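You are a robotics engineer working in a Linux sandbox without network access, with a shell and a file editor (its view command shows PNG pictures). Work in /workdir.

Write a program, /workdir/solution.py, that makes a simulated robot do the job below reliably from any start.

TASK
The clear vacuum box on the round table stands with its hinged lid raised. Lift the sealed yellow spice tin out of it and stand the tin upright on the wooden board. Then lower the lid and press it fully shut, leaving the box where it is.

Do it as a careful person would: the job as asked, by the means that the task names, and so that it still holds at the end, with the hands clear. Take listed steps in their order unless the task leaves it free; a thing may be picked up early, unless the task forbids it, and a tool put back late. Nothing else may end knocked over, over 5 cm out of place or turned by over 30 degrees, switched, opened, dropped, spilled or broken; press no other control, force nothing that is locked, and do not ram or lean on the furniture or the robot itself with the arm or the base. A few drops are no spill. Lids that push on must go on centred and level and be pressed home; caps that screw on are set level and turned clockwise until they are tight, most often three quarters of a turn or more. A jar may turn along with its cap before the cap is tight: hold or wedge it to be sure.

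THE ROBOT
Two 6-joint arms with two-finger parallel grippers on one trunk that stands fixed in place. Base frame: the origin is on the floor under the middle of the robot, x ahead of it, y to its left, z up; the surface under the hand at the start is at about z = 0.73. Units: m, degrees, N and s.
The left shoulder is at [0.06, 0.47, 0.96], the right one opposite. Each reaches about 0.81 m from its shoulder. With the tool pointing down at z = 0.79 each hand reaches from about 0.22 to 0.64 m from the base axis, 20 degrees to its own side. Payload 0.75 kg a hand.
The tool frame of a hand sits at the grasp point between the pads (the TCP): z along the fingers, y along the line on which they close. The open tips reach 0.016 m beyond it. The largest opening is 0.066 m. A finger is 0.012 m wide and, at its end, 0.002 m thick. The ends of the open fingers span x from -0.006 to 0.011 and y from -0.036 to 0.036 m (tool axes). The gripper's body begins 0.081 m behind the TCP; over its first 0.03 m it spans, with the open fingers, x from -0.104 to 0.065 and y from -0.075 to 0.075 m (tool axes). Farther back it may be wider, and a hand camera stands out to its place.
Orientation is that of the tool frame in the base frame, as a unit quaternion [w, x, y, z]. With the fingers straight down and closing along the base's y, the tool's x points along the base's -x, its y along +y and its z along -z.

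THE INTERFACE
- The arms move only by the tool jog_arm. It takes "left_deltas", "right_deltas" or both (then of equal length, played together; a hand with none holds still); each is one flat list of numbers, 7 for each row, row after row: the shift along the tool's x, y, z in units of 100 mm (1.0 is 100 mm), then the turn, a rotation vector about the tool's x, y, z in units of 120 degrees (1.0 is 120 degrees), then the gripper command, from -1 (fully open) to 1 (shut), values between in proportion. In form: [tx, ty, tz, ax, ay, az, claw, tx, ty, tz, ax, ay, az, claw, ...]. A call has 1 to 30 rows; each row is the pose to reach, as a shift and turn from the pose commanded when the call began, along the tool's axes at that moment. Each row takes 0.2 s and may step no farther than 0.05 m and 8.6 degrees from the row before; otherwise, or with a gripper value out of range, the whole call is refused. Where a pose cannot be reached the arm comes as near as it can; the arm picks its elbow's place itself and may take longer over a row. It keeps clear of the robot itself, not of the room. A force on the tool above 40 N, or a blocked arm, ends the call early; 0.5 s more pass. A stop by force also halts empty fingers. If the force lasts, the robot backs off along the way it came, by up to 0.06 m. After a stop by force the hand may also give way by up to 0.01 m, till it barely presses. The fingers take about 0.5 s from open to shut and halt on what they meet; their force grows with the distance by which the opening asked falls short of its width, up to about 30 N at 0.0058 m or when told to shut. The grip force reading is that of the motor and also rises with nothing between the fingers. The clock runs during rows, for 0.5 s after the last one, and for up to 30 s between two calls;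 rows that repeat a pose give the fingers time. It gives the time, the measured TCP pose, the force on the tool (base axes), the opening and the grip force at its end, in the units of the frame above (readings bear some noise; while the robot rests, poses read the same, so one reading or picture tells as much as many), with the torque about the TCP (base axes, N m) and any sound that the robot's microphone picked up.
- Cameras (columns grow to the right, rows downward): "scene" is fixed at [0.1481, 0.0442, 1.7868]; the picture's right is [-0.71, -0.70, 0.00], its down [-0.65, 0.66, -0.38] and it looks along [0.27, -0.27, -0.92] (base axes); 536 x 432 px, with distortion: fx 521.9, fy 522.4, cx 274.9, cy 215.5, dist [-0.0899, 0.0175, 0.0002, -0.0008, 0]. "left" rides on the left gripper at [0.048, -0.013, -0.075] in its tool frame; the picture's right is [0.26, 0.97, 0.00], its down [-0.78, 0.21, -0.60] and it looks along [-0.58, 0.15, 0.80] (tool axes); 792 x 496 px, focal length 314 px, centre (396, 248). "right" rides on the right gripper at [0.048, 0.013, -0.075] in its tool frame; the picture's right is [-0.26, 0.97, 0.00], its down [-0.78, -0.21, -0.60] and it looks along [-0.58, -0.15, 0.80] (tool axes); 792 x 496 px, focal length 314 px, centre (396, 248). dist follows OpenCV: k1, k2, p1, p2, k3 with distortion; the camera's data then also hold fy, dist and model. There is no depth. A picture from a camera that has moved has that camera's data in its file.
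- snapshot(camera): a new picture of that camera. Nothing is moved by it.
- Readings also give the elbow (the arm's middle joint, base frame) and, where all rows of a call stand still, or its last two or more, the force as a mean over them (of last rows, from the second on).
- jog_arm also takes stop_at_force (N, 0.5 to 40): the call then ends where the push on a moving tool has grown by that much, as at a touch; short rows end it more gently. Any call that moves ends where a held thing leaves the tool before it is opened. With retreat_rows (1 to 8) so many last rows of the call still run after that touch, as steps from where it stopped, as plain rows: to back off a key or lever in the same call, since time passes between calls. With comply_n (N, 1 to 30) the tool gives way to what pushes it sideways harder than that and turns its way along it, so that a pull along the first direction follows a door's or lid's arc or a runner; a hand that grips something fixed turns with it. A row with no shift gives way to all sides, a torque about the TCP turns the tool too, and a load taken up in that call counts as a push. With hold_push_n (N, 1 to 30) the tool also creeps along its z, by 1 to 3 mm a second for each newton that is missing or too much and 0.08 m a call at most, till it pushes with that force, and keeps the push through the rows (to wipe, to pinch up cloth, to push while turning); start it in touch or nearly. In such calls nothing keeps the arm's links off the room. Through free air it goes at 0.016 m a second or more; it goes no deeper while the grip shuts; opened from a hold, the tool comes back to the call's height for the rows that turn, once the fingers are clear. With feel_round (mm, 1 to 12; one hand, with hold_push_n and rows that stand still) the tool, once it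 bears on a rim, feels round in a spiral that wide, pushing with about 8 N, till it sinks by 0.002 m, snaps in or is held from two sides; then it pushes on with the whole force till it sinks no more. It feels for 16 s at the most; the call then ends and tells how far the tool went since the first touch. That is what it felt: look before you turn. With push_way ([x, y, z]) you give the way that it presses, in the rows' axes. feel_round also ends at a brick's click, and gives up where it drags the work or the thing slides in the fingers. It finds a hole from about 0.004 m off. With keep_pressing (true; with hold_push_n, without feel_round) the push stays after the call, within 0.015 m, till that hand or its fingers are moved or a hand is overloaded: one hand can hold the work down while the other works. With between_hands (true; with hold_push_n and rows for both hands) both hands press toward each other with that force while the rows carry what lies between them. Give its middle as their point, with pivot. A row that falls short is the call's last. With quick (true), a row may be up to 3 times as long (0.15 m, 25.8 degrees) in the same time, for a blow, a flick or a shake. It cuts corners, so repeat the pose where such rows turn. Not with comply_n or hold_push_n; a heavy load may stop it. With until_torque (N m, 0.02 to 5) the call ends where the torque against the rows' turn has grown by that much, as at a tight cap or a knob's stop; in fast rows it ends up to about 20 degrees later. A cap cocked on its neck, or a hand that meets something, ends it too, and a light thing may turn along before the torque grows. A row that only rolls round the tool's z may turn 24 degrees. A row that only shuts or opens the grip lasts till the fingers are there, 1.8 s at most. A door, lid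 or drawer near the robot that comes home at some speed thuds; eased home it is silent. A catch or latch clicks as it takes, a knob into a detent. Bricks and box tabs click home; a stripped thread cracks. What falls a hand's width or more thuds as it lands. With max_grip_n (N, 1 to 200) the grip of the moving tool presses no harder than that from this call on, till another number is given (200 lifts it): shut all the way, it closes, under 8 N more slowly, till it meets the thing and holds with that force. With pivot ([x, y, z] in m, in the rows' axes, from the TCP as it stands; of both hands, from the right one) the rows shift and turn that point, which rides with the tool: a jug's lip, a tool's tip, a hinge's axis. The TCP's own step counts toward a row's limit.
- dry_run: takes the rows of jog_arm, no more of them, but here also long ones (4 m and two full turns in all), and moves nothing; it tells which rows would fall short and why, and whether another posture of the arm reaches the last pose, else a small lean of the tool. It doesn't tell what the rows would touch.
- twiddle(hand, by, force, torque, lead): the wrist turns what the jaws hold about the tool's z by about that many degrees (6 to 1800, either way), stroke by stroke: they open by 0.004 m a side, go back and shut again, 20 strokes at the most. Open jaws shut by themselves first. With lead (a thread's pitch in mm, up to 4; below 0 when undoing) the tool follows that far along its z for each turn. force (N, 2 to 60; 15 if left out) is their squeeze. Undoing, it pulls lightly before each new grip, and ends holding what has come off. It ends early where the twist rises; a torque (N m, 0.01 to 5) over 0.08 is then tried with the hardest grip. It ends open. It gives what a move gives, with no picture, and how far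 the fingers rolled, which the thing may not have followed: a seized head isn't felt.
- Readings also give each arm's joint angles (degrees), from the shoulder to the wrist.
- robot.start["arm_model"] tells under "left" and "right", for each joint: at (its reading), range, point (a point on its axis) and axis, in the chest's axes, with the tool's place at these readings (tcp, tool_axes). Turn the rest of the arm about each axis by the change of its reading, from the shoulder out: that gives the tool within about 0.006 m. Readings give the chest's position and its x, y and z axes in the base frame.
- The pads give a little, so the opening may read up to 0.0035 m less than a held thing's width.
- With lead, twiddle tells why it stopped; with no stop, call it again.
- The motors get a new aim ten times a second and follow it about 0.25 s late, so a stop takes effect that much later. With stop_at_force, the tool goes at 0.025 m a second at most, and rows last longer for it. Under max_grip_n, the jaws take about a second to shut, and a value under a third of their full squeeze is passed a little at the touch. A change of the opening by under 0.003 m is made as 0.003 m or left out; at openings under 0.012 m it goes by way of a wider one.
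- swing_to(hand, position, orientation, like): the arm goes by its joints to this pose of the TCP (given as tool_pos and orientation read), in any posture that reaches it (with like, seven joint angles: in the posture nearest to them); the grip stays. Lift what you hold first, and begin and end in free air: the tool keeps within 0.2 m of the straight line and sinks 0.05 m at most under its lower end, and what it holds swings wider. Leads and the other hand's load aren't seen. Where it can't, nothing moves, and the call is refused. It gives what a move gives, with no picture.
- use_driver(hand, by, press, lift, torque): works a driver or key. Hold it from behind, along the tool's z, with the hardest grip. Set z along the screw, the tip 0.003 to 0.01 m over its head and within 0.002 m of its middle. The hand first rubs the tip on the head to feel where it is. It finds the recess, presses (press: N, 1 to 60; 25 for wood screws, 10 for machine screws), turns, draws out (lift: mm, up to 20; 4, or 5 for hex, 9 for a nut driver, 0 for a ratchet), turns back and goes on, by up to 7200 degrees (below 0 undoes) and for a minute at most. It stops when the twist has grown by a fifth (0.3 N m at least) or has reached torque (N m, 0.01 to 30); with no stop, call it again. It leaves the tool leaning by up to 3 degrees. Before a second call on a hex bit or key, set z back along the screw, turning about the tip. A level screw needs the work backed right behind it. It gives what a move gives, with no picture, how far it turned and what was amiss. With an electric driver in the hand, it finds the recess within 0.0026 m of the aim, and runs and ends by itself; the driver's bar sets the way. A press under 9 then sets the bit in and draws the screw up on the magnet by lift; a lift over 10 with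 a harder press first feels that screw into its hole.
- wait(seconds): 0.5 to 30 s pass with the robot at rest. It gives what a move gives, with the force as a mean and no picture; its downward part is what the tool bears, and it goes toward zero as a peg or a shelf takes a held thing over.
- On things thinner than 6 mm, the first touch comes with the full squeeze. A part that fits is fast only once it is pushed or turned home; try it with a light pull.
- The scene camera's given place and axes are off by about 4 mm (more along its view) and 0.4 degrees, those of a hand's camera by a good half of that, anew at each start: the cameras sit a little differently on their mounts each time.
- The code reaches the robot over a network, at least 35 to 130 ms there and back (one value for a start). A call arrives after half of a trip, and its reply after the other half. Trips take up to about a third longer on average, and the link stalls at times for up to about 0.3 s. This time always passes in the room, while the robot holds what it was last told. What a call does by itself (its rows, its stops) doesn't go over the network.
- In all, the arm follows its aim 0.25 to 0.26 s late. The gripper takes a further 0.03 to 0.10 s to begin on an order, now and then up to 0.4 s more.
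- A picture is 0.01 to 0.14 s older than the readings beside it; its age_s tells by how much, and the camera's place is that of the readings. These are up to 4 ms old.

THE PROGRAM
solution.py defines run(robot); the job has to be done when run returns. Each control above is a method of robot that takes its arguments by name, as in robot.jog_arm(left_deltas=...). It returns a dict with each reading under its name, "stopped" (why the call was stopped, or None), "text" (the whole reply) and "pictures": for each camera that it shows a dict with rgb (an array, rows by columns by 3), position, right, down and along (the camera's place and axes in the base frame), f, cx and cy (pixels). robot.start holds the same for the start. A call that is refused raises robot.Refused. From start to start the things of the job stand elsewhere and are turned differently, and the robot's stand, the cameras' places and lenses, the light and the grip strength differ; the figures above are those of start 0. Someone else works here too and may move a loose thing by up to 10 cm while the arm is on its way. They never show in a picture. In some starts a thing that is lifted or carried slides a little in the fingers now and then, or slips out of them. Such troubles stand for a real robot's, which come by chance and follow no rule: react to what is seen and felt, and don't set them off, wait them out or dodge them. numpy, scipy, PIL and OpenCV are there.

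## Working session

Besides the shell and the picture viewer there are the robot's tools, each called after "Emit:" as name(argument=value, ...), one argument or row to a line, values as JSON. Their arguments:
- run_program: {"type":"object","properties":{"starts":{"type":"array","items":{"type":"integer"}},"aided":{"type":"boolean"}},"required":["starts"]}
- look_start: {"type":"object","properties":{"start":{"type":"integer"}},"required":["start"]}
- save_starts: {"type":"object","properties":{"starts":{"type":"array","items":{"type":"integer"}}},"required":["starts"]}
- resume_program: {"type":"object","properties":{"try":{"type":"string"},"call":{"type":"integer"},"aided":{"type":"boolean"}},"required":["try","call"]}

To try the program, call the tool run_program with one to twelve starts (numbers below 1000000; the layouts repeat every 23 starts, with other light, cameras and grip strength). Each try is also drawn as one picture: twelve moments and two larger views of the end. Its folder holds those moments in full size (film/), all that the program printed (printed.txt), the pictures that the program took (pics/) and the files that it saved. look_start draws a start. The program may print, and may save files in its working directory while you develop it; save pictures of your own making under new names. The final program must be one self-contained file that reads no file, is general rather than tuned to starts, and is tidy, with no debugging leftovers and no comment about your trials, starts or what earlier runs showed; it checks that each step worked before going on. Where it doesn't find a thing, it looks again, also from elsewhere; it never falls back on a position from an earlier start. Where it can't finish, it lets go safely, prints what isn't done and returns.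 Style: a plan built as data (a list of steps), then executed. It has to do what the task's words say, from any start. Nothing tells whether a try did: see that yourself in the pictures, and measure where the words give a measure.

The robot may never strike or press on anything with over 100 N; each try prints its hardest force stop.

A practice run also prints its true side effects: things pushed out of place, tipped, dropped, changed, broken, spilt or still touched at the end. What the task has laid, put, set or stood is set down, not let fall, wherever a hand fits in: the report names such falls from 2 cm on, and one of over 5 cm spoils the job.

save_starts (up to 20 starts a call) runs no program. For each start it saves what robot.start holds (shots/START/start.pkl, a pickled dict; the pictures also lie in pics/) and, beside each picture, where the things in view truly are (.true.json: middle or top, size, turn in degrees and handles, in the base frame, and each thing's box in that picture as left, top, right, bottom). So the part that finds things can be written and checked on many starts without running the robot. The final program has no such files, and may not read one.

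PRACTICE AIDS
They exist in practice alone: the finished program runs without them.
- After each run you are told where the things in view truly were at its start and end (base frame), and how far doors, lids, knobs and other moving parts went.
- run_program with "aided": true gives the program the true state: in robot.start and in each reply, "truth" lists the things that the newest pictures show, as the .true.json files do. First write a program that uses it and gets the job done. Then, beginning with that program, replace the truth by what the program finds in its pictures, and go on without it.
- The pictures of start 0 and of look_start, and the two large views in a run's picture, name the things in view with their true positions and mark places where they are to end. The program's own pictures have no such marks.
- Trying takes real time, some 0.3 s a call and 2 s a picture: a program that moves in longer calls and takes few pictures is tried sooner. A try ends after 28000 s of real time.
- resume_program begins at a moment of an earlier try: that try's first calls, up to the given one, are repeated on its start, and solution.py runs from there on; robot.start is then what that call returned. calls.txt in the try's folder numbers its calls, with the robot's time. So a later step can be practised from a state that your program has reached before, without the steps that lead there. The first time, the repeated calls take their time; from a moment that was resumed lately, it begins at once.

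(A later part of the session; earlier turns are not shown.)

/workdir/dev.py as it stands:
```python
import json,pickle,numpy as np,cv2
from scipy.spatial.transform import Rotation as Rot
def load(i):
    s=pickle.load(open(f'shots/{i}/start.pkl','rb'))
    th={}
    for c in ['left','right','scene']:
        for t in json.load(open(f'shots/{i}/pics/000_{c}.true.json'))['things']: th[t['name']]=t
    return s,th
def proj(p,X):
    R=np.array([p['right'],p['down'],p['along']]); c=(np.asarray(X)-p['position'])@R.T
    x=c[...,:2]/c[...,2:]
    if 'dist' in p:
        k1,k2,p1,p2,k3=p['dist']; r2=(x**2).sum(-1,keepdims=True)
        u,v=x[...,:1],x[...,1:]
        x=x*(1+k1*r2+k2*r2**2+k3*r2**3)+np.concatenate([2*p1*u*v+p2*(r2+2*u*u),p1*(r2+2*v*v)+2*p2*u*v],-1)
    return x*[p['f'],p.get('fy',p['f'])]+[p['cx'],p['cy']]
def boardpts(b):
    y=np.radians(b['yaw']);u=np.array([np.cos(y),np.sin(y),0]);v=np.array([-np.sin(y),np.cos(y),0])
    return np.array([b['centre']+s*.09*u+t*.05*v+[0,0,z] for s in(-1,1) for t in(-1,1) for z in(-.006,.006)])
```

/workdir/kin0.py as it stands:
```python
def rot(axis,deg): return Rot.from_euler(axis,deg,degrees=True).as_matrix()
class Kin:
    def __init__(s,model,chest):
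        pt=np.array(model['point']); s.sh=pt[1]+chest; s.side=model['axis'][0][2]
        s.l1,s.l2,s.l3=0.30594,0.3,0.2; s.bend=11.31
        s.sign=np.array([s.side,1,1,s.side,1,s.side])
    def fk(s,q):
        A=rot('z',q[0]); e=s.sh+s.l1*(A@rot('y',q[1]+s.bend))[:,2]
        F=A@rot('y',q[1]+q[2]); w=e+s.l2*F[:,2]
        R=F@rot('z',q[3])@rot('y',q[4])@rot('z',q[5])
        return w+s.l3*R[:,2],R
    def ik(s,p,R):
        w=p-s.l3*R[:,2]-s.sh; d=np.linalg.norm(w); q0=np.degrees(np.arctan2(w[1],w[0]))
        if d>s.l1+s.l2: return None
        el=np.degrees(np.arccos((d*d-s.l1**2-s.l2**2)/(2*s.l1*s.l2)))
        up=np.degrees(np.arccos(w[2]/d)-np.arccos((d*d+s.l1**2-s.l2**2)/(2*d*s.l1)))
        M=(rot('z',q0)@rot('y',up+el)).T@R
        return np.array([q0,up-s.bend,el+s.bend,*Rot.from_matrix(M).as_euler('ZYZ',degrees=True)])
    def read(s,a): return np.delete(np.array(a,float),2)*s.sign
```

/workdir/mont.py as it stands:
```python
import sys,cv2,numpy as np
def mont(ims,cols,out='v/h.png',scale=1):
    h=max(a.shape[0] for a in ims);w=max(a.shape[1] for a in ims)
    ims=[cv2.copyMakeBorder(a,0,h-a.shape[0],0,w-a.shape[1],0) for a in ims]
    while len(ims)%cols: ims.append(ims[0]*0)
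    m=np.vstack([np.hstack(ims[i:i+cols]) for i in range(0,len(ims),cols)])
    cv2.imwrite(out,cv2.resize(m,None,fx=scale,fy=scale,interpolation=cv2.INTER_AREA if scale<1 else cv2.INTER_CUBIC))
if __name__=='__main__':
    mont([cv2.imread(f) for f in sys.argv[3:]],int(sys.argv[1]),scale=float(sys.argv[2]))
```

```bash
cd /workdir; cat > t3.py <<'E'
import glob
exec(open('lib0.py').read()+open('kin0.py').read())
np.set_printoptions(precision=2)
for f in sorted(glob.glob('runs/*/fr.pkl')):
  D=pickle.load(open(f,'rb'))
  for h in ('left','right'):
    d=[x for x in D if x[0]==h]
    c0,c1,m,m2,F=[np.array([x[k] for x in d]) for k in range(1,6)]
    lag=c1-m; s=np.sign(c1-c0)*(np.abs(c1-c0)>2.5)
    print(f,h,'settle',np.abs(m2-m).max(0),'Fmax',np.linalg.norm(F,axis=1).max())
    print('  d',np.array([(lag[s[:,j]>0,j].mean()-lag[s[:,j]<0,j].mean())/2 for j in range(6)]),'bias',np.array([(lag[s[:,j]>0,j].mean()+lag[s[:,j]<0,j].mean())/2 for j in range(6)]),
     'sd',np.array([(lag[s[:,j]>0,j].std()+lag[s[:,j]<0,j].std())/2 for j in range(6)]))
for i in range(12): print(c1[i]-c0[i],lag[i],F[i])
E
python3 t3.py
```

```text
runs/006_start0/fr.pkl left settle [0.1 0.3 0.3 0.3 0.4 0.5] Fmax 31.467602387217237
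  d [0.15 1.06 0.34 0.21 0.2  0.27] bias [-0.05 -1.45 -0.29  0.04 -0.11 -0.07] sd [0.08 0.19 0.18 0.31 0.23 0.21]
runs/006_start0/fr.pkl right settle [0.2 0.2 0.2 0.1 0.2 0.1] Fmax 29.145325525716814
  d [0.17 1.07 0.43 0.21 0.27 0.26] bias [ 0.02 -1.44 -0.28 -0.03 -0.08  0.04] sd [0.07 0.2  0.22 0.27 0.19 0.2 ]
runs/006_start3/fr.pkl left settle [0.  0.2 0.3 0.2 0.3 0.3] Fmax 33.402095742632675
  d [0.14 1.11 0.54 0.26 0.24 0.23] bias [-0.04 -1.42 -0.32  0.01 -0.12 -0.08] sd [0.09 0.19 0.23 0.29 0.22 0.21]
runs/006_start3/fr.pkl right settle [0.1 0.2 0.2 0.4 0.1 0.4] Fmax 31.40780157858872
  d [0.16 1.15 0.44 0.23 0.3  0.25] bias [ 0.   -1.49 -0.29  0.02 -0.13  0.02] sd [0.07 0.19 0.2  0.28 0.18 0.2 ]
runs/006_start8/fr.pkl left settle [0.1 0.2 0.3 0.2 0.1 0.3] Fmax 32.93842740629856
  d [0.15 1.13 0.5  0.23 0.17 0.21] bias [-0.05 -1.43 -0.27  0.01 -0.16 -0.07] sd [0.14 0.29 0.39 0.27 0.25 0.27]
runs/006_start8/fr.pkl right settle [0.1 0.1 0.2 0.1 0.2 0.4] Fmax 29.997499895824653
  d [0.15 1.09 0.46 0.2  0.2  0.24] bias [ 0.01 -1.49 -0.28 -0.   -0.14  0.04] sd [0.12 0.25 0.34 0.25 0.23 0.21]
[-11.65  10.27 -18.25  45.05 -26.35  53.84] [-0.05 -0.43 -0.65  0.15 -0.65  0.44] [-17.9   3.4  -8.3]
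[-1.81 -2.05  4.   -2.12 -2.94 -4.92] [-0.06 -2.38 -0.05 -0.28 -0.29 -0.19] [20.  -6.1  9. ]
[-1.16  3.11 -2.84  1.25  3.57  4.41] [-0.02 -0.47 -0.29  0.07 -0.23  0.23] [-18.    5.9 -10. ]
[ 1.77  1.33  4.42 -4.45  4.51  2.89] [ 0.35 -0.54  0.53  0.03 -0.12  0.31] [ 1.2 -0.6  4.5]
[ 4.58  2.69  3.36 -1.1  -3.69 -4.68] [ 0.13 -0.65  0.39  0.03 -0.41 -0.06] [ 1.4 -2.5  6. ]
[  6.08  24.6  -24.82  -0.08  29.53 -82.07] [ 0.2  -0.65 -0.22  0.25 -0.38 -0.23] [-27.    1.3  -4.9]
[ 1.42 -3.53  2.52 -3.9   3.62 -2.72] [ 0.13 -3.08 -0.    0.05  0.24 -0.26] [18.9 -0.3 -1.4]
[-3.79 -1.51  2.5  -2.68  3.66  2.82] [-0.36 -3.09  0.4   0.27 -0.   -0.03] [29.1 -1.3  2.5]
[-4.89 -4.1   4.16 -4.04  3.39  4.67] [-0.15 -2.69  0.27 -0.07  0.08  0.24] [26.  -3.3  1.8]
[ 4.86  2.61  2.18  4.39  1.5  -3.93] [ 0.11 -1.09  0.95  0.42 -0.22 -0.4 ] [-14.4   1.6  -2.1]
[-16.78  -9.52  -4.08 -43.07 -37.87  70.65] [-0.17 -3.   -0.43 -0.55 -0.69  0.65] [ 1.7  0.  -6.9]
[ 4.89  2.14 -3.99 -2.77 -1.84 -4.62] [ 0.32 -0.66 -1.02 -0.32 -0.02  0.03] [-17.4   5.6  -8.3]
```

```bash
cd /workdir; cat > t3.py <<'E'
import glob
exec(open('lib0.py').read()+open('kin0.py').read())
np.set_printoptions(precision=2)
s=pickle.load(open('shots/0/start.pkl','rb')); k=Kin(s['arm_model']['right'],np.array([0,0,.96]))
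D=sum([pickle.load(open(f,'rb')) for f in sorted(glob.glob('runs/006*/fr.pkl'))],[])
c0,c1,m,m2,F=[np.array([x[i] for x in D]) for i in range(1,6)]
lag=c1-m; sg=np.sign(c1-c0)*(np.abs(c1-c0)>2.5)
up=np.sin(np.radians(m[:,1]+11.31)); fo=np.sin(np.radians(m[:,1]+m[:,2]))
hand=np.array([k.fk(q*[0,1,1,1,1,1])[1][0,2] for q in m])
for j in range(6):
    ok=sg[:,j]!=0
    A=np.c_[np.ones(len(m)),up,fo,hand,sg[:,j],sg[:,j]*up,sg[:,j]*fo][ok]
    x=np.linalg.lstsq(A,lag[ok,j],rcond=None)[0]; print(j,x,(A@x-lag[ok,j]).std())
    big=np.abs(c1-c0).max(1)[ok]>6
    print('   small/big moves resid',(A@x-lag[ok,j])[~big].std(),(A@x-lag[ok,j])[big].std())
E
python3 t3.py; cat > t4.py <<'E'
from dev import *
def ray(p,uv):
    K=np.array([[p['f'],0,p['cx']],[0,p['fy'],p['cy']],[0,0,1]])
    x=cv2.undistortPoints(np.array([[uv]],float),K,np.array(p['dist']))[0,0]
    return x[0]*p['right']+x[1]*p['down']+p['along']
def hit(p,uv,z): r=ray(p,uv); return np.round(p['position']+r*(z-p['position'][2])/r[2],3)
P=lambda i:load(i)[0]['pictures']['scene']
for z in (.78,.81,.84): print(z,hit(P(2),(250,305),z),hit(P(1),(120,393),z),hit(P(6),(88,376),z),hit(P(20),(22,174),z),hit(P(15),(400,150),z)[:0])
print('wall',hit(P(8),(456,97),0),hit(P(8),(520,200),0),hit(P(8),(500,60),0), hit(P(9),(458,5),0),hit(P(9),(530,140),0))
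E
python3 t4.py
```

```text
0 [ 0.03 -0.01 -0.04  0.01  0.26 -0.11 -0.05] 0.10192767955119744
   small/big moves resid 0.10403735688301191 0.09633870139710285
1 [-0.01 -1.02 -0.9  -0.14  0.24  0.52  0.66] 0.16324277331121023
   small/big moves resid 0.16515731482315524 0.15179849219011013
2 [-0.14  0.13 -0.24  0.04 -0.15 -0.03  0.64] 0.2738567320512728
   small/big moves resid 0.27733591429429877 0.26079061028324413
3 [-0.39 -0.18  0.51 -0.   -0.29  0.22  0.42] 0.27707718293417805
   small/big moves resid 0.27390429767049396 0.2807138525044661
4 [ 0.03 -0.11  0.02 -0.22 -0.29 -0.    0.53] 0.22018800290391888
   small/big moves resid 0.22289852207113717 0.2105024386519942
5 [-0.01 -0.01 -0.01  0.02  0.35 -0.01 -0.1 ] 0.2285021636357169
   small/big moves resid 0.2223521421601031 0.24456086995170165
0.78 [0.183 0.003 0.78 ] [ 0.182 -0.592  0.78 ] [ 0.159 -0.597  0.78 ] [-0.257  0.636  0.78 ] []
0.81 [0.179 0.001 0.81 ] [ 0.19  -0.589  0.81 ] [ 0.168 -0.593  0.81 ] [-0.246  0.615  0.81 ] []
0.84 [ 0.174 -0.     0.84 ] [ 0.198 -0.585  0.84 ] [ 0.178 -0.59   0.84 ] [-0.234  0.594  0.84 ] []
wall [ 1.821 -0.676  0.   ] [ 1.297 -1.082  0.   ] [ 2.185 -0.891  0.   ] [ 0.428 -1.858  0.   ] [-0.21  -1.332  0.   ]
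```

```bash
cd /workdir; mkdir -p src; cat > src/a_geo.py <<'E'
"""Take the spice tin out of the vacuum box, stand it on the board, and press the lid shut.

Lengths are in metres, angles in degrees and forces in newtons, in the robot's base frame.
"""
from dataclasses import dataclass, replace
from itertools import product

import cv2
import numpy as np
from scipy.optimize import least_squares
from scipy.spatial.transform import Rotation

HANDS = ("left", "right")
UP = np.array([0.0, 0.0, 1.0])
TABLE_Z = 0.73


class Trouble(Exception):
    """A step went wrong; the message says how."""


# ---------------------------------------------------------------- geometry

def turn(axis, degrees):
    """Rotation matrix, or a stack of them, about the axis 'x', 'y' or 'z'."""
    angle = np.radians(np.asarray(degrees, float))
    i, j, k = {"x": (1, 2, 0), "y": (2, 0, 1), "z": (0, 1, 2)}[axis]
    matrix = np.zeros(angle.shape + (3, 3))
    matrix[..., k, k] = 1
    matrix[..., i, i] = matrix[..., j, j] = np.cos(angle)
    matrix[..., j, i], matrix[..., i, j] = np.sin(angle), -np.sin(angle)
    return matrix


def rotation_vector(matrix):
    return Rotation.from_matrix(matrix).as_rotvec(degrees=True)


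def rotation_matrix(vector):
    return Rotation.from_rotvec(vector, degrees=True).as_matrix()


def transposed(matrices):
    return np.swapaxes(matrices, -1, -2)


def norm(vectors):
    return np.linalg.norm(vectors, axis=-1)


def tool_axes(heading, tilt, roll=0.0):
    """Fingers pointing down, tilted towards the heading; unrolled, they close level."""
    return turn("z", heading) @ turn("y", 180 - np.asarray(tilt, float)) @ turn("z", roll)


@dataclass
class Block:
    """A cuboid that spans low..high in the frame given by origin and axes."""
    origin: np.ndarray
    axes: np.ndarray
    low: tuple
    high: tuple

    def corners(self):
        return self.origin + np.array(list(product(*zip(self.low, self.high)))) @ self.axes.T

    def distance(self, points):
        local = (points - self.origin) @ self.axes
        beyond = np.maximum(self.low - local, local - self.high)
        return norm(np.maximum(beyond, 0)) + np.minimum(beyond.max(-1), 0)


# ---------------------------------------------------------------- the things of the job

@dataclass
class Box:
    """The vacuum box. Its x runs from its middle to the hinge, its y along the hinge."""
    foot: np.ndarray
    heading: float
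    lid_angle: float = 90.0

    FLOOR = 0.006

    @property
    def axes(self):
        return turn("z", self.heading)

    def lid_frame(self):
        """Origin on the hinge, -x towards the tab, z out of the lid's outer face."""
        return self.foot + self.axes @ [0.075, 0, 0.092], self.axes @ turn("y", self.lid_angle)

    def parts(self):
        body, lid = (self.foot, self.axes), self.lid_frame()
        return {
            "tub": Block(*body, (-0.075, -0.09, 0), (0.075, 0.09, 0.075)),
            "base": Block(*body, (-0.08, -0.095, 0), (0.08, 0.095, 0.006)),
            "gauge": Block(*body, (-0.077, -0.14, 0.02), (-0.055, -0.09, 0.07)),
            "lid": Block(*lid, (-0.15, -0.09, -0.016), (0, 0.09, 0)),
            "tab": Block(*lid, (-0.175, -0.02, -0.013), (-0.15, 0.02, -0.003)),
            "pump": Block(*lid, (-0.083, 0.022, 0), (-0.047, 0.058, 0.054)),
            "key": Block(*lid, (-0.113, -0.058, 0), (-0.097, -0.042, 0.007)),
        }

    def solids(self):
        """The parts as a hand meets them, with the tub hollow."""
        parts = self.parts()
        tub = parts.pop("tub")
        for axis, side in product((0, 1), (0, 1)):
            low, high = list(tub.low), list(tub.high)
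            if side:
                low[axis] = high[axis] - 0.005
            else:
                high[axis] = low[axis] + 0.005
            parts[f"wall{axis}{side}"] = replace(tub, low=tuple(low), high=tuple(high))
        return parts

    def holds(self, point):
        local = (point - self.foot) @ self.axes
        return abs(local[0]) < 0.075 and abs(local[1]) < 0.09


@dataclass
class Board:
    foot: np.ndarray
    heading: float

    HALF_LENGTH, HALF_WIDTH, HEIGHT = 0.09, 0.05, 0.012

    def block(self):
        return Block(self.foot, turn("z", self.heading), (-self.HALF_LENGTH, -self.HALF_WIDTH, 0),
                     (self.HALF_LENGTH, self.HALF_WIDTH, self.HEIGHT))

    def inset(self, point):
        """How far the point lies inside the board's outline."""
        local = np.abs((point - self.foot) @ turn("z", self.heading))
        return min(self.HALF_LENGTH - local[0], self.HALF_WIDTH - local[1])


@dataclass
class Tin:
    """The spice tin; the z of its axes runs from its foot to its cap."""
    middle: np.ndarray
    axes: np.ndarray

    RADIUS, HEIGHT = 0.026, 0.07

    @property
    def upright(self):
        return self.axes[2, 2] > 0.9

    def block(self):
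        half = np.array([self.RADIUS, self.RADIUS, self.HEIGHT / 2])
        return Block(self.middle, self.axes, tuple(-half), tuple(half))


TABLE = Block(np.zeros(3), np.eye(3), (-2, -2, 0), (2, 2, TABLE_Z))
PLATFORM = Block(np.zeros(3), np.eye(3), (-0.25, -0.6, 0.78), (0.182, 0.6, 0.835))


# ---------------------------------------------------------------- the arm's shape

def hand_spheres(opening):
    """Spheres (x, y, z, radius in the tool frame) that fill the hand; the fingertips come first."""
    gap = opening / 2
    one_side = [
        (0.002, gap + 0.001, 0.012, 0.005), (0.001, gap + 0.004, -0.002, 0.008),
        (0.008, gap + 0.009, -0.022, 0.010), (-0.008, gap + 0.009, -0.022, 0.010),
        (0.016, gap + 0.015, -0.044, 0.012), (-0.016, gap + 0.015, -0.044, 0.012),
        (0.009, gap + 0.017, -0.063, 0.013), (-0.009, gap + 0.017, -0.063, 0.013),
        (0.009, 0.063, -0.085, 0.015), (-0.009, 0.063, -0.085, 0.015),
        (0.009, 0.025, -0.085, 0.015), (-0.009, 0.025, -0.085, 0.015),
        (0.052, 0.013, -0.078, 0.012), (0.030, 0.013, -0.083, 0.008),
        (-0.097, 0.013, -0.105, 0.011), (-0.105, 0.013, -0.116, 0.011), (-0.073, 0.012, -0.122, 0.014),
    ]
    spheres = [(x, side * y, z, r) for x, y, z, r in one_side for side in (1, -1)]
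    return np.array(spheres + [(-0.012, 0, -0.115, 0.032), (0, 0, -0.16, 0.042), (0, 0, -0.2, 0.042)])


class Linkage:
    """Kinematics of one arm. Joints: waist, shoulder, elbow, forearm roll, wrist bend, wrist roll."""
    UPPER, FORE, HAND, ELBOW_OFFSET = 0.30594, 0.3, 0.2, 11.31
    LOW = np.array([-110, -70, 36, -160, 14, -168])
    HIGH = np.array([110, 66, 150, 160, 120, 168])

    def __init__(self, model, chest):
        self.shoulder = np.add(model["point"][1], chest)
        self.side = model["axis"][0][2]

    def from_reading(self, angles):
        return np.delete(angles, 2) * [self.side, 1, 1, self.side, 1, self.side]

    def chain(self, joints):
        """Elbow, wrist, TCP and tool axes."""
        q = np.moveaxis(joints, -1, 0)
        waist = turn("z", q[0])
        elbow = self.shoulder + self.UPPER * (waist @ turn("y", q[1] + self.ELBOW_OFFSET))[..., 2]
        forearm = waist @ turn("y", q[1] + q[2])
        wrist = elbow + self.FORE * forearm[..., 2]
        axes = forearm @ turn("z", q[3]) @ turn("y", q[4]) @ turn("z", q[5])
        return elbow, wrist, wrist + self.HAND * axes[..., 2], axes

    def pose(self, joints):
        return self.chain(joints)[2:]

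    def joints(self, position, axes):
        """Elbow-up joint angles; a pose out of reach gives a straight elbow, which slack() rejects."""
        wrist = position - self.HAND * axes[..., 2] - self.shoulder
        span = norm(wrist)

        def angle(a, b, opposite):
            return np.degrees(np.arccos(np.clip((a * a + b * b - opposite ** 2) / (2 * a * b), -1, 1)))

        waist = np.degrees(np.arctan2(wrist[..., 1], wrist[..., 0]))
        upper = np.degrees(np.arccos(wrist[..., 2] / span)) - angle(span, self.UPPER, self.FORE)
        bend = 180 - angle(self.UPPER, self.FORE, span)
        m = transposed(turn("z", waist) @ turn("y", upper + bend)) @ axes
        wrist_angles = np.degrees([np.arctan2(m[..., 1, 2], m[..., 0, 2]),
                                   np.arccos(np.clip(m[..., 2, 2], -1, 1)),
                                   np.arctan2(m[..., 2, 1], -m[..., 2, 0])])
        return np.stack([waist, upper - self.ELBOW_OFFSET, bend + self.ELBOW_OFFSET, *wrist_angles], -1)

    def slack(self, joints):
        """Degrees left to the nearest end of the joints' comfortable ranges."""
        return np.minimum(joints - self.LOW, self.HIGH - joints).min(-1)

    def clearance(self, joints, spheres, blocks):
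        """Least distance of the given spheres on the hand, and of the forearm, from the blocks."""
        elbow, wrist, position, axes = self.chain(joints)
        points = position[..., None, :] + spheres[:, :3] @ transposed(axes)
        along = np.array([[0.2], [0.4], [0.7], [1.0]])
        forearm = wrist[..., None, :] + along * (elbow - wrist)[..., None, :]
        points = np.concatenate([points, forearm], -2)
        radii = np.r_[spheres[:, 3], 0.05, 0.045, 0.04, 0.04]
        return np.min([(block.distance(points) - radii).min(-1) for block in blocks], 0)
E
cat > t5.py <<'E'
exec(open('src/a_geo.py').read())
from dev import load
np.set_printoptions(precision=0,suppress=True,linewidth=200)
for i in range(23):
    s,th=load(i); t=np.array(th['spice tin']['centre']); bd=np.array(th['cheese board']['centre'])
    box=Box(np.r_[t[:2],.73],th['spice tin']['yaw']+90); obs=list(box.solids().values())+[TABLE,PLATFORM]
    out=f'{i:2d} '
    for h in HANDS:
        L=Linkage(s['arm_model'][h],[0,0,.96])
        for roll in (0,180):
            az,ti=np.meshgrid(np.arange(-180,180,5),np.arange(10,61,5),indexing='ij')
            R=tool_axes(az,ti,roll)
            def ev(P,ups,obs):
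                c=1;sl=99
                for u,back in ups:
                    q=L.joints(P+u*UP-back*R[...,2],R); c=np.minimum(c,L.clearance(q,hand_spheres(.066),obs)); sl=np.minimum(sl,L.slack(q))
                return np.where(sl>0,c,-1),sl
            c,sl=ev(t+[0,0,.018],[(0,0),(.04,0),(.1,0)],obs)
            c2,sl2=ev(bd+[0,0,.006+.035+.018],[(0,0),(.05,0)],obs)
            tot=np.minimum(c,c2.max(0)[None])
            k=np.unravel_index(tot.argmax(),tot.shape)
            out+=f'| {h[0]}{roll:3d} '+(f'{tot[k]*1000:3.0f} az{az[k]-box.heading:4.0f} t{ti[k]} s{sl[k]:3.0f} ' if tot[k]>0 else ' '*20)
    print(out)
E
python3 t5.py
```

```text
 0 | l  0                     | l180                     | r  0   8 az  50 t25 s  4 | r180   9 az  45 t25 s  1 
 1 | l  0                     | l180                     | r  0   6 az  60 t30 s  6 | r180   6 az  60 t30 s  6 
 2 | l  0   1 az  10 t55 s  2 | l180   3 az  15 t50 s  4 | r  0   6 az  60 t30 s  6 | r180   6 az  60 t30 s  6 
 3 | l  0  15 az   0 t30 s 10 | l180  22 az -10 t25 s  3 | r  0                     | r180                     
 4 | l  0                     | l180                     | r  0   8 az  50 t25 s  4 | r180   9 az  45 t25 s  0 
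 5 | l  0   3 az -10 t40 s  2 | l180  11 az -10 t40 s  2 | r  0                     | r180                     
 6 | l  0                     | l180                     | r  0   6 az  60 t30 s  8 | r180   6 az  60 t30 s  8 
 7 | l  0                     | l180                     | r  0  12 az  20 t30 s  3 | r180  18 az  25 t20 s  2 
 8 | l  0  15 az   0 t30 s  2 | l180  29 az   0 t25 s  4 | r  0                     | r180                     
 9 | l  0  15 az   0 t30 s  4 | l180  21 az  -5 t30 s  3 | r  0                     | r180                     
10 | l  0  10 az   0 t35 s  3 | l180  14 az  -5 t40 s  1 | r  0                     | r180                     
11 | l  0  15 az   0 t30 s  4 | l180  21 az  -5 t30 s  3 | r  0                     | r180                     
12 | l  0   1 az  10 t55 s  0 | l180   1 az  10 t55 s  0 | r  0   8 az  50 t25 s  5 | r180   9 az  45 t25 s  1 
13 | l  0  15 az   0 t30 s  6 | l180  29 az   0 t25 s  1 | r  0                     | r180                     
14 | l  0                     | l180                     | r  0   8 az  50 t25 s  4 | r180   9 az  45 t25 s  0 
15 | l  0                     | l180                     | r  0                     | r180                     
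16 | l  0  13 az -15 t30 s  2 | l180  25 az  -5 t25 s  3 | r  0                     | r180                     
17 | l  0                     | l180                     | r  0                     | r180                     
18 | l  0   1 az  10 t55 s  3 | l180   3 az  15 t45 s  3 | r  0   6 az  60 t30 s  2 | r180   6 az  60 t30 s  2 
19 | l  0                     | l180   3 az -15 t50 s  3 | r  0                     | r180                     
20 | l  0  15 az   0 t30 s  3 | l180  29 az   0 t25 s  3 | r  0                     | r180                     
21 | l  0                     | l180                     | r  0  13 az  10 t30 s  4 | r180  23 az  10 t20 s  0 
22 | l  0                     | l180                     | r  0   8 az  50 t25 s  4 | r180   9 az  45 t25 s  1 
```

```bash
cd /workdir; cat > t5.py <<'E'
exec(open('src/a_geo.py').read())
from dev import load
import sys
Linkage.LOW[2]=int(sys.argv[1]); Linkage.HIGH[1]=68; Linkage.LOW[4]=10
for i in [0,1,2,3,4,5,6,7,9,10,12,13,15,17,18,19,21]:
    s,th=load(i); t=np.array(th['spice tin']['centre']); bd=np.array(th['cheese board']['centre'])
    box=Box(np.r_[t[:2],.73],th['spice tin']['yaw']+90); S=box.solids(); obs=list(S.values())+[TABLE,PLATFORM]
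    out=f'{i:2d} '
    for h in HANDS:
        L=Linkage(s['arm_model'][h],[0,0,.96])
        for roll in (0,180):
            az,ti=np.meshgrid(np.arange(-180,180,2.5),np.arange(10,66,2.5),indexing='ij')
            R=tool_axes(az,ti,roll)
            def ev(P,ups,obs):
                c=1;sl=99
                for u,back in ups:
                    q=L.joints(P+u*UP-back*R[...,2],R); c=np.minimum(c,L.clearance(q,hand_spheres(.066),obs)); sl=np.minimum(sl,L.slack(q))
                return np.where(sl>0,c,-1),sl
            c,sl=ev(t+[0,0,.02],[(0,0),(.04,0),(.1,0)],obs)
            c2,sl2=ev(bd+[0,0,.006+.035+.02],[(0,0),(.05,0)],obs)
            k=np.unravel_index(c.argmax(),c.shape)
            q=L.joints(t+[0,0,.02],R[k]); who=min(S,key=lambda n:L.clearance(q,hand_spheres(.066),[S[n]]))
            tot=np.minimum(c,c2.max(0)[None]).max()
            out+=f'| {h[0]}{roll:3d} '+(f'{c[k]*1000:3.0f} az{az[k]-box.heading:4.0f} t{ti[k]:.0f} {who[:5]:5} ({max(0,tot)*1000:2.0f})' if c[k]>0 else ' '*25)
    print(out)
E
python3 t5.py 30
```

```text
 0 | l  0                          | l180                          | r  0  10 az  52 t25 lid   (10)| r180  12 az  48 t22 wall0 (12)
 1 | l  0  15 az   0 t30 lid   ( 0)| l180  26 az   8 t22 wall0 ( 0)| r  0   9 az  52 t28 wall0 ( 9)| r180   9 az  52 t28 wall0 ( 9)
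 2 | l  0  15 az   0 t30 lid   ( 4)| l180  26 az   8 t22 wall0 ( 9)| r  0   9 az  55 t28 wall0 ( 9)| r180   9 az  55 t28 wall0 ( 9)
 3 | l  0  15 az   0 t30 lid   (15)| l180  25 az -10 t22 wall0 (25)| r  0   4 az  65 t35 lid   ( 4)| r180   4 az  65 t35 lid   ( 4)
 4 | l  0  14 az   0 t32 wall0 ( 0)| l180  19 az   8 t32 wall0 ( 0)| r  0  10 az  52 t25 lid   (10)| r180  13 az  45 t22 wall0 (13)
 5 | l  0  15 az   0 t30 lid   ( 9)| l180  26 az  -8 t22 wall0 (17)| r  0   3 az  65 t38 wall0 ( 3)| r180   3 az  65 t38 wall0 ( 3)
 6 | l  0  15 az   0 t30 lid   ( 0)| l180  26 az   8 t22 wall0 ( 0)| r  0   9 az  50 t28 wall0 ( 9)| r180   9 az  50 t28 wall0 ( 9)
 7 | l  0  15 az   0 t30 lid   ( 0)| l180  28 az   5 t22 lid   ( 0)| r  0  13 az  15 t30 lid   (13)| r180  21 az  20 t20 wall0 (21)
 9 | l  0  15 az   0 t30 lid   (15)| l180  26 az  -8 t22 wall0 (22)| r  0   0 az  70 t40 wall1 ( 0)| r180                          
10 | l  0  14 az   0 t32 wall0 (14)| l180  19 az  -8 t32 wall0 (19)| r  0   4 az  65 t35 lid   ( 4)| r180   4 az  65 t35 lid   ( 4)
12 | l  0   7 az   0 t52 wall0 ( 7)| l180  11 az   5 t48 wall0 (11)| r  0  10 az  52 t25 lid   (10)| r180  13 az  45 t22 wall0 (13)
13 | l  0  15 az   0 t30 lid   (15)| l180  30 az   0 t25 wall0 (30)| r  0                          | r180                          
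15 | l  0  15 az   0 t30 lid   ( 0)| l180  22 az  -8 t28 wall0 ( 0)| r  0   4 az  65 t35 lid   ( 4)| r180   4 az  65 t35 lid   ( 4)
17 | l  0  15 az   0 t30 lid   ( 0)| l180  22 az  -8 t28 wall0 ( 0)| r  0   4 az  65 t35 lid   ( 4)| r180   4 az  65 t35 lid   ( 4)
18 | l  0  15 az   0 t30 lid   ( 5)| l180  26 az   8 t22 wall0 ( 9)| r  0   7 az  58 t30 wall0 ( 7)| r180   7 az  58 t30 wall0 ( 7)
19 | l  0  15 az   0 t30 lid   ( 4)| l180  26 az  -8 t22 wall0 ( 8)| r  0   3 az  65 t38 wall0 ( 3)| r180   3 az  65 t38 wall0 ( 3)
21 | l  0  15 az   0 t30 lid   ( 0)| l180  22 az   2 t32 wall0 ( 0)| r  0  14 az   5 t30 lid   (14)| r180  28 az   5 t22 lid   (28)
```

```bash
cd /workdir; sed -i 's/LOW = np.array(\[-110, -70, 36, -160, 14, -168\])/LOW = np.array([-110, -70, 30, -160, 10, -169])/; s/HIGH = np.array(\[110, 66, 150, 160, 120, 168\])/HIGH = np.array([110, 67, 150, 160, 121, 169])/' src/a_geo.py
cat > src/b_arm.py <<'E'


# ---------------------------------------------------------------- moving an arm

OPEN, SHUT = -1.0, 1.0
FULL_OPENING = 0.066


class Arm(Linkage):
    """One arm. It keeps track of the commanded joints and leads them by the joints' sag and friction."""
    PARKED = np.array([-35.0, -28, 100, 0, 105, 0])

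    def __init__(self, robot, hand):
        super().__init__(robot.start["arm_model"][hand], robot.start["chest position"])
        self.robot, self.hand = robot, hand
        self.parked = self.PARKED * [self.side, 1, 1, 1, 1, 1]
        self.grip = OPEN
        self.take_readings(robot.start)
        self.aim = self.now

    def take_readings(self, reply):
        self.reply = reply
        self.now = self.from_reading(reply[f"{self.hand}_joint angles"])
        self.position = np.array(reply[f"{self.hand}_tool_pos"])
        self.axes = Rotation.from_quat(np.roll(reply[f"{self.hand}_orientation"], -1)).as_matrix()
        self.force = np.array(reply[f"{self.hand}_ft_force"])
        self.opening = reply[f"{self.hand}_opening"]

    def give(self, joints):
        """Degrees by which a joint's command must lead it: against gravity, and against friction."""
        upper = np.sin(np.radians(joints[1] + self.ELBOW_OFFSET))
        fore = np.sin(np.radians(joints[1] + joints[2]))
        sag = np.array([0, -1.02 * upper - 0.95 * fore, -0.3 * fore, 0, -0.1, 0])
        friction = np.array([0.15, abs(0.24 + 0.52 * upper + 0.66 * fore), 0.47 * fore, 0.2, 0.2, 0.2])
        return sag, friction

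    def send(self, aims, **options):
        """Command the joint angles as rows; returns why the motion was stopped, or None."""
        rows, last = [], self.aim
        for aim in aims:
            count = int(np.ceil(self.stride(last, aim, 0.04, 7.0))) or 1
            rows += list(np.linspace(last, aim, count + 1)[1:])
            last = aim
        for first in range(0, len(rows), 30):
            chunk = np.array(rows[first:first + 30])
            start, start_axes = self.pose(self.aim)
            positions, axes = self.pose(chunk)
            deltas = np.c_[(positions - start) @ start_axes / 0.1, rotation_vector(start_axes.T @ axes) / 120,
                           np.full(len(chunk), self.grip)]
            self.take_readings(self.robot.jog_arm(**{f"{self.hand}_deltas": deltas.ravel().tolist()}, **options))
            self.aim = chunk[-1]
            if "commanded pose is now the measured one" in self.reply["text"]:
                self.aim = self.now
            if self.reply["stopped"]:
                return self.reply["stopped"]
        return None

    def stride(self, first, second, length, angle):
        """The way between two postures, counted in steps of that length or angle."""
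        (p, a), (q, b) = self.pose(first), self.pose(second)
        return max(norm(q - p) / length, norm(rotation_vector(a.T @ b)) / angle, np.abs(second - first).max() / angle)

    def follow(self, postures, step=0.025, **options):
        """Go through closely spaced postures, at up to that step a row, easing in and out."""
        postures = np.vstack([self.now, postures])
        way = np.r_[0, np.cumsum([self.stride(a, b, step, 240 * step) for a, b in zip(postures, postures[1:])])]
        time = np.linspace(0, 1, int(1.25 * way[-1]) + 2)
        eased = way[-1] * (time + time * time * (3 - 2 * time)) / 2
        postures = np.array([np.interp(eased, way, joint) for joint in postures.T]).T
        lead_now = self.aim - self.now - self.give(self.now)[0]
        aims = []
        for before, posture in zip(postures, postures[1:]):
            sag, friction = self.give(posture)
            sense = np.tanh((posture - before) / 0.06)
            if way[-1] < 0.3:
                friction = np.maximum(friction, np.sign(sense) * lead_now)
            aims.append(posture + sag + sense * friction)
        return self.send(aims, **options)

    def line(self, position, axes):
        """Postures along the straight line from here to that pose."""
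        share = np.linspace(0, 1, 13)[1:, None]
        twist = rotation_vector(self.axes.T @ axes)
        postures = self.joints(self.position + share * (position - self.position),
                               self.axes @ rotation_matrix(share * twist))
        if self.slack(postures).min() < -5:
            raise Trouble(f"the {self.hand} arm cannot reach {position.round(3)}")
        return postures

    def glide(self, position, axes, step=0.012, within=None):
        """Move in a straight line and, if asked, correct till the TCP reads within that distance."""
        stopped = self.follow(self.line(position, axes), step)
        for _ in range(3):
            if stopped or within is None or norm(self.position - position) < within:
                break
            stopped = self.follow(self.line(position, axes))
        return stopped

    def relax(self):
        """Stop pushing, whichever way the arm was last driven."""
        self.send([self.now + self.give(self.now)[0]])

    def set_grip(self, grip):
        self.grip = grip
        self.send([self.aim] * 4)
E
cat > src/d_plan.py <<'E'


# ---------------------------------------------------------------- planning

AMPLE = 0.022          # clearance beyond which more is no better
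GRASP_HEIGHT = 0.018   # of the TCP over the tin's middle
HOVER, LIFT = 0.05, 0.095


def surroundings(box):
    """Fixed things to keep off. A fingertip may come closer to the table than to the rest."""
    return [replace(TABLE, origin=-0.012 * UP), PLATFORM, *box.solids().values()]


def grasp_point(tin):
    return tin.middle + GRASP_HEIGHT * tin.axes[:, 2]


def stations(point, axes):
    """Where the TCP stops over a grasp or release: there, hovering, lifted, and looking on."""
    back = -axes[..., 2]
    level_back = back * [1, 1, 0]
    return (point + 0 * back, point + HOVER * back, point + LIFT * UP + 0.03 * level_back,
            point + 0.12 * UP + 0.16 * level_back)


@dataclass
class Transfer:
    """One arm's way to take the tin and put it down as `goal`."""
    arm: Arm
    pick_axes: np.ndarray
    put_axes: np.ndarray
    goal: Tin
    score: float


def rate_holds(arm, tin, holds, blocks):
    """Tool axes, posture and score (clearance, less a price for strained joints) of each hold."""
    axes = tin.axes @ holds
    postures = np.array([arm.joints(point, axes) for point in stations(grasp_point(tin), axes)])
    slack = arm.slack(postures).min(0)
    usable = (slack > 0) & (np.ptp(postures, axis=0).max(-1) < 50) & (axes[..., 2, 2] < -0.2)
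    score = np.full(slack.shape, -1.0)
    clearance = arm.clearance(postures[:, usable], hand_spheres(FULL_OPENING), blocks).min(0)
    score[usable] = np.minimum(clearance, AMPLE) + 0.05 * np.minimum(clearance, 0.05) \
        - 0.0002 * np.maximum(10 - slack[usable], 0)
    return axes, postures[0], score


def plan_transfer(arms, tin, goal, blocks):
    """The best single transfer of the tin to the goal, or None."""
    tilts = np.arange(10, 56, 2.5) if tin.upright else np.arange(40, 141, 5.0)
    tilt, roll, spin = np.meshgrid(tilts, [0, 180], np.arange(0, 360, 4), indexing="ij")
    holds = tool_axes(spin, tilt, roll)
    best = None
    for arm in arms:
        pick_axes, pick_joints, pick = rate_holds(arm, tin, holds, blocks)
        if pick.max() < 0:
            continue
        put_axes, put_joints, put = rate_holds(arm, goal, holds, blocks)
        travel = np.abs(pick_joints[..., None, 3:] - put_joints[..., None, :, 3:]).sum(-1)
        score = np.minimum(pick[..., None], put[..., None, :]) + 0.1 * (pick[..., None] + put[..., None, :]) \
            - 0.00002 * travel - 0.00003 * tilt[..., None]
        i, j, k, m = np.unravel_index(score.argmax(), score.shape)
        if min(pick[i, j, k], put[i, j, m]) > 0.003 and (best is None or score.max() > best.score):
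            best = Transfer(arm, pick_axes[i, j, k], put_axes[i, j, m], goal, score.max())
    return best


def plan_route(arm, target, spheres, blocks):
    """Postures from here to the target posture that keep clear, directly or by one detour."""
    def legs(via):
        share = np.linspace(0, 1, 16)[1:, None]
        via = via[..., None, :]
        return np.concatenate([arm.now + share * (via - arm.now), via + share * (target - via)], -2)

    wanted = min(0.03, arm.clearance(np.array([arm.now, target]), spheres, blocks).min() - 0.003)
    middle = (arm.now + target) / 2
    if arm.clearance(legs(middle), spheres, blocks).min() >= wanted:
        return legs(middle)
    random = np.random.default_rng(0)
    share, reach = random.uniform(0, 1, (2, 500, 1))
    vias = arm.now + share * (target - arm.now) + reach * random.normal(0, [14, 20, 20, 10, 15, 10], (500, 6))
    routes = legs(vias[arm.slack(vias) > 0])
    shortfall = np.maximum(wanted - arm.clearance(routes, spheres, blocks).min(-1), 0)
    length = norm(np.diff(arm.pose(routes)[0], axis=1)).sum(-1) + 0.001 * norm(np.diff(routes, axis=1)).sum(-1)
    best = np.argmin(length + 100 * shortfall)
    if shortfall[best] > 0.012:
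        raise Trouble(f"no clear way for the {arm.hand} arm")
    return routes[best]
E
cat > dbg.py <<'E'

import pickle, time as _time
np.set_printoptions(precision=4,suppress=True,linewidth=170)
def truth_things(reply):
    th={t['name']:t for t in reply['truth']}
    l=th['vacuum box lid']; a=np.array(l['axis']); a/=norm(a); b=np.cross(a,UP)
    box=Box(np.r_[(np.array(l['pivot'])-.075*b)[:2],.73],np.degrees(np.arctan2(b[1],b[0])))
    bd=th['cheese board']
    return box,Board(np.r_[bd['centre'][:2],.73],bd['yaw']),Tin(np.array(th['spice tin']['centre']),np.eye(3))
E
cat > e1.py <<'E'
def run(robot):
    arms=[Arm(robot,h) for h in HANDS]
    box,board,tin=truth_things(robot.start); blocks=surroundings(box); data=[]
    def snap(c,tag,arm=None):
        r=robot.snapshot(camera=c); data.append(dict(tag=tag,cam=c,pic=r['pictures'][c],truth=r['truth'],box=box.__dict__,q=None if arm is None else arm.now,pose=None if arm is None else (arm.position,arm.axes)))
    sp=hand_spheres(.066)
    for a in arms:
        print(a.follow(plan_route(a,a.parked,sp,blocks)),a.now-a.parked)
    snap('scene','parked')
    goal=Tin(board.foot+[0,0,.047],np.eye(3))
    for a in arms:
        tr=plan_transfer([a],tin,goal,blocks)
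        if tr is None or tr.score<.012:
            tr2=plan_transfer([a],tin,Tin(np.array([.36,-.06-.1*a.side+0,.765]) if a.side>0 else np.array([.28,.25,.9]),np.eye(3)),blocks)
            if tr2 is None or tr2.score<.008: continue
            tr=tr2
        R=tr.pick_axes; st=stations(grasp_point(tin),R)
        print(a.hand,'score',tr.score,'tilt',np.degrees(np.arccos(-R[2,2])),'q',a.joints(st[0],R))
        print(a.follow(plan_route(a,a.joints(st[3],R),sp,blocks)),(a.position-st[3])*1000,a.force); snap(a.hand,'look',a)
        print(a.glide(st[2],R),(a.position-st[2])*1000,a.force); snap(a.hand,'lift',a)
        print(a.glide(st[1]+.008*UP,R),(a.position-st[1]-.008*UP)*1000,a.force)
        print(a.glide(st[1]+.008*UP,R,within=.001),(a.position-st[1]-.008*UP)*1000,a.force); snap(a.hand,'hover',a); snap('scene','hover',a)
        print(a.glide(st[3],R),(a.position-st[3])*1000,a.force)
        if tr.goal is goal:
            R=tr.put_axes; st=stations(grasp_point(goal),R)
            print(a.follow(plan_route(a,a.joints(st[2],R),sp,blocks)),(a.position-st[2])*1000,a.force); snap(a.hand,'board',a)
        print(a.follow(plan_route(a,a.parked,sp,blocks)))
    pickle.dump(data,open('data.pkl','wb'))
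E
cat src/a_geo.py src/b_arm.py src/d_plan.py dbg.py e1.py > solution.py
```

```text
(no output)
```

Emit:
run_program(
  starts=[0,1,13],
  aided=true,
)

```text
start 0: the program ran to its end; ended at 50 s after 21 calls; force stops 0; side effects: none; picture: runs/007_start0/film.png
truly, at the start (base frame, m): spice tin middle [0.573, -0.078, 0.771], turned -135.0 degrees; cheese board middle [0.366, -0.378, 0.736], turned -172.0 degrees; vacuum box lid middle [0.621, -0.125, 0.899], turned to 90.0 degrees (shut 0.0, open 90.0)
truly, at the end (base frame, m): spice tin middle [0.573, -0.078, 0.771], turned -135.0 degrees; cheese board middle [0.366, -0.378, 0.736], turned -172.0 degrees; vacuum box lid middle [0.621, -0.125, 0.899], turned to 90.0 degrees (shut 0.0, open 90.0)
truly, parts that move: vacuum box lid turns from 0 (shut) to 90 (open) degrees: 90 at the start, 90 to 90 on the way, 90 at the end; vacuum box pump slides from 0 (shut) to 28 (open) mm: -0 at the start, -0 to -0 on the way, -0 at the end
None [ 2.2  0.   0.2 -1.6 -0.1  2. ]
None [-1.5 -0.4  0.1  1.1 -0.1 -1.2]
right score 0.01319152999031623 tilt 20.00000000000001 q [  41.409    65.2699   35.1322  -14.4494   65.0411 -134.1456]
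None [ 2.1232  0.6    10.5   ] [-16.8 -19.   -3.9]
None [ 1.9606  1.6    11.1   ] [-23.2 -21.2  -3.5]
None [ 2.501  -0.3     6.5154] [7.9 5.5 4.4]
None [2.401  2.7    7.6154] [-15.4 -13.8  -1.7]
None [ 3.4232  0.4    11.5   ] [20.9 20.2 -1.3]
None [2.1356 2.4157 5.3   ] [11.4  5.7 -1.3]
None

start 1: the program ran to its end; ended at 81 s after 33 calls; force stops 0; side effects: none; picture: runs/007_start1/film.png
truly, at the start (base frame, m): spice tin middle [0.443, 0.052, 0.771], turned -135.0 degrees; cheese board middle [0.342, -0.235, 0.736], turned -66.0 degrees; vacuum box lid middle [0.491, 0.005, 0.899], turned to 90.0 degrees (shut 0.0, open 90.0); vacuum box air key middle [0.463, -0.038, 0.927], slid to -0.0 (shut 0.0, open 0.003); vacuum box pump middle [0.552, 0.0, 0.887], slid to -0.0 (shut 0.0, open 0.028); vacuum box middle [0.425, 0.035, 0.767], turned -135.0 degrees
truly, at the end (base frame, m): spice tin middle [0.443, 0.052, 0.771], turned -135.0 degrees; cheese board middle [0.342, -0.235, 0.736], turned -66.0 degrees; vacuum box lid middle [0.491, 0.005, 0.899], turned to 90.0 degrees (shut 0.0, open 90.0)
truly, parts that move: vacuum box lid turns from 0 (shut) to 90 (open) degrees: 90 at the start, 90 to 90 on the way, 90 at the end; vacuum box air key slides from 0 (shut) to 3 (open) mm: -0 at the start, -0 to -0 on the way, -0 at the end; vacuum box pump slides from 0 (shut) to 28 (open) mm: -0 at the start, -0 to -0 on the way, -0 at the end
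None [ 2.2 -0.3  0.3 -1.5 -0.1  2. ]
None [-2.  -0.5  0.4  1.3 -0.4 -1.6]
left score 0.027212455623193636 tilt 20.00000000000001 q [-49.5844  42.99    79.578    9.5157  38.6838 155.9614]
None [ 1.5079  0.0011 11.    ] [-8.7 12.2  0.4]
None [ 0.8015 -1.7373 11.2   ] [-12.3  14.7  -2. ]
None [ 1.3025 -1.4622 11.2154] [ 3.  -3.5  5.5]
None [ 0.2025 -0.4622  8.3154] [-7.6  9.6  0.2]
None [ 1.1079 -0.9989 12.8   ] [ 11.8 -12.7  -2.4]
None
right score 0.00856806998695591 tilt 25.000000000000004 q [ 59.6095  65.3719  36.1872 -21.6305  63.9768  58.7085]
None [ 0.6609  2.3107 12.3   ] [ -8.8 -19.6  -1.7]
None [ 1.0552  2.0645 12.7   ] [-17.1 -29.7  -2.9]
None [ 2.3253  2.0409 12.1846] [4.  6.7 5.3]
None [1.0253 1.8409 7.0846] [-2.8 -4.2  3.5]
None [ 1.6609  1.6107 12.4   ] [13.  27.7 -0.3]
None

start 13: the program ran to its end; ended at 44 s after 21 calls; force stops 0; side effects: none; picture: runs/007_start13/film.png
truly, at the start (base frame, m): spice tin middle [0.506, 0.131, 0.771], turned -135.0 degrees; cheese board middle [0.295, -0.05, 0.736], turned 116.0 degrees; vacuum box lid middle [0.554, 0.084, 0.899], turned to 90.0 degrees (shut 0.0, open 90.0); vacuum box pump middle [0.615, 0.078, 0.887], slid to -0.0 (shut 0.0, open 0.028); vacuum box middle [0.488, 0.113, 0.767], turned -135.0 degrees
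truly, at the end (base frame, m): spice tin middle [0.506, 0.131, 0.771], turned -135.0 degrees; cheese board middle [0.295, -0.05, 0.736], turned 116.0 degrees; vacuum box lid middle [0.554, 0.084, 0.899], turned to 90.0 degrees (shut 0.0, open 90.0)
truly, parts that move: vacuum box lid turns from 0 (shut) to 90 (open) degrees: 90 at the start, 90 to 90 on the way, 90 at the end; vacuum box pump slides from 0 (shut) to 28 (open) mm: -0 at the start, -0 to -0 on the way, -0 at the end
None [ 1.3 -0.4  0.  -1.2 -0.1  1.1]
None [-2.5  0.1  0.   1.6  0.  -2.3]
left score 0.027246075522698664 tilt 22.500000000000004 q [ -34.9576   40.9421   84.4188  -11.6975   33.5862 -154.4014]
None [ 1.8966 -2.2494 10.8   ] [-9.4  6.8  1.5]
None [ 1.7681 -0.2468 10.5   ] [-15.7  10.7  -0.3]
None [ 2.5802 -2.4779 10.806 ] [ 3.  -1.5  5.5]
None [ 0.9802 -1.8779  6.806 ] [-4.4  2.1  1.4]
None [ 1.4966 -0.2494  8.1   ] [ 13.3 -10.   -3.5]
None [ 3.9936  0.2939 10.3   ] [-6.5 12.9  1.4]
None
```

```bash
cd /workdir; cat > t6.py <<'E'
import pickle,sys,cv2
from mont import mont
ims=[]
for r in ['007_start0','007_start1','007_start13']:
    D=pickle.load(open(f'runs/{r}/data.pkl','rb'))
    for tag in ('look','lift','hover'):
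        ims.append([d for d in D if d['tag']==tag and d['cam']!='scene'][0]['pic']['rgb'][...,::-1].copy())
mont(ims,3,scale=.68)
E
python3 t6.py
```

```text
(no output)
```

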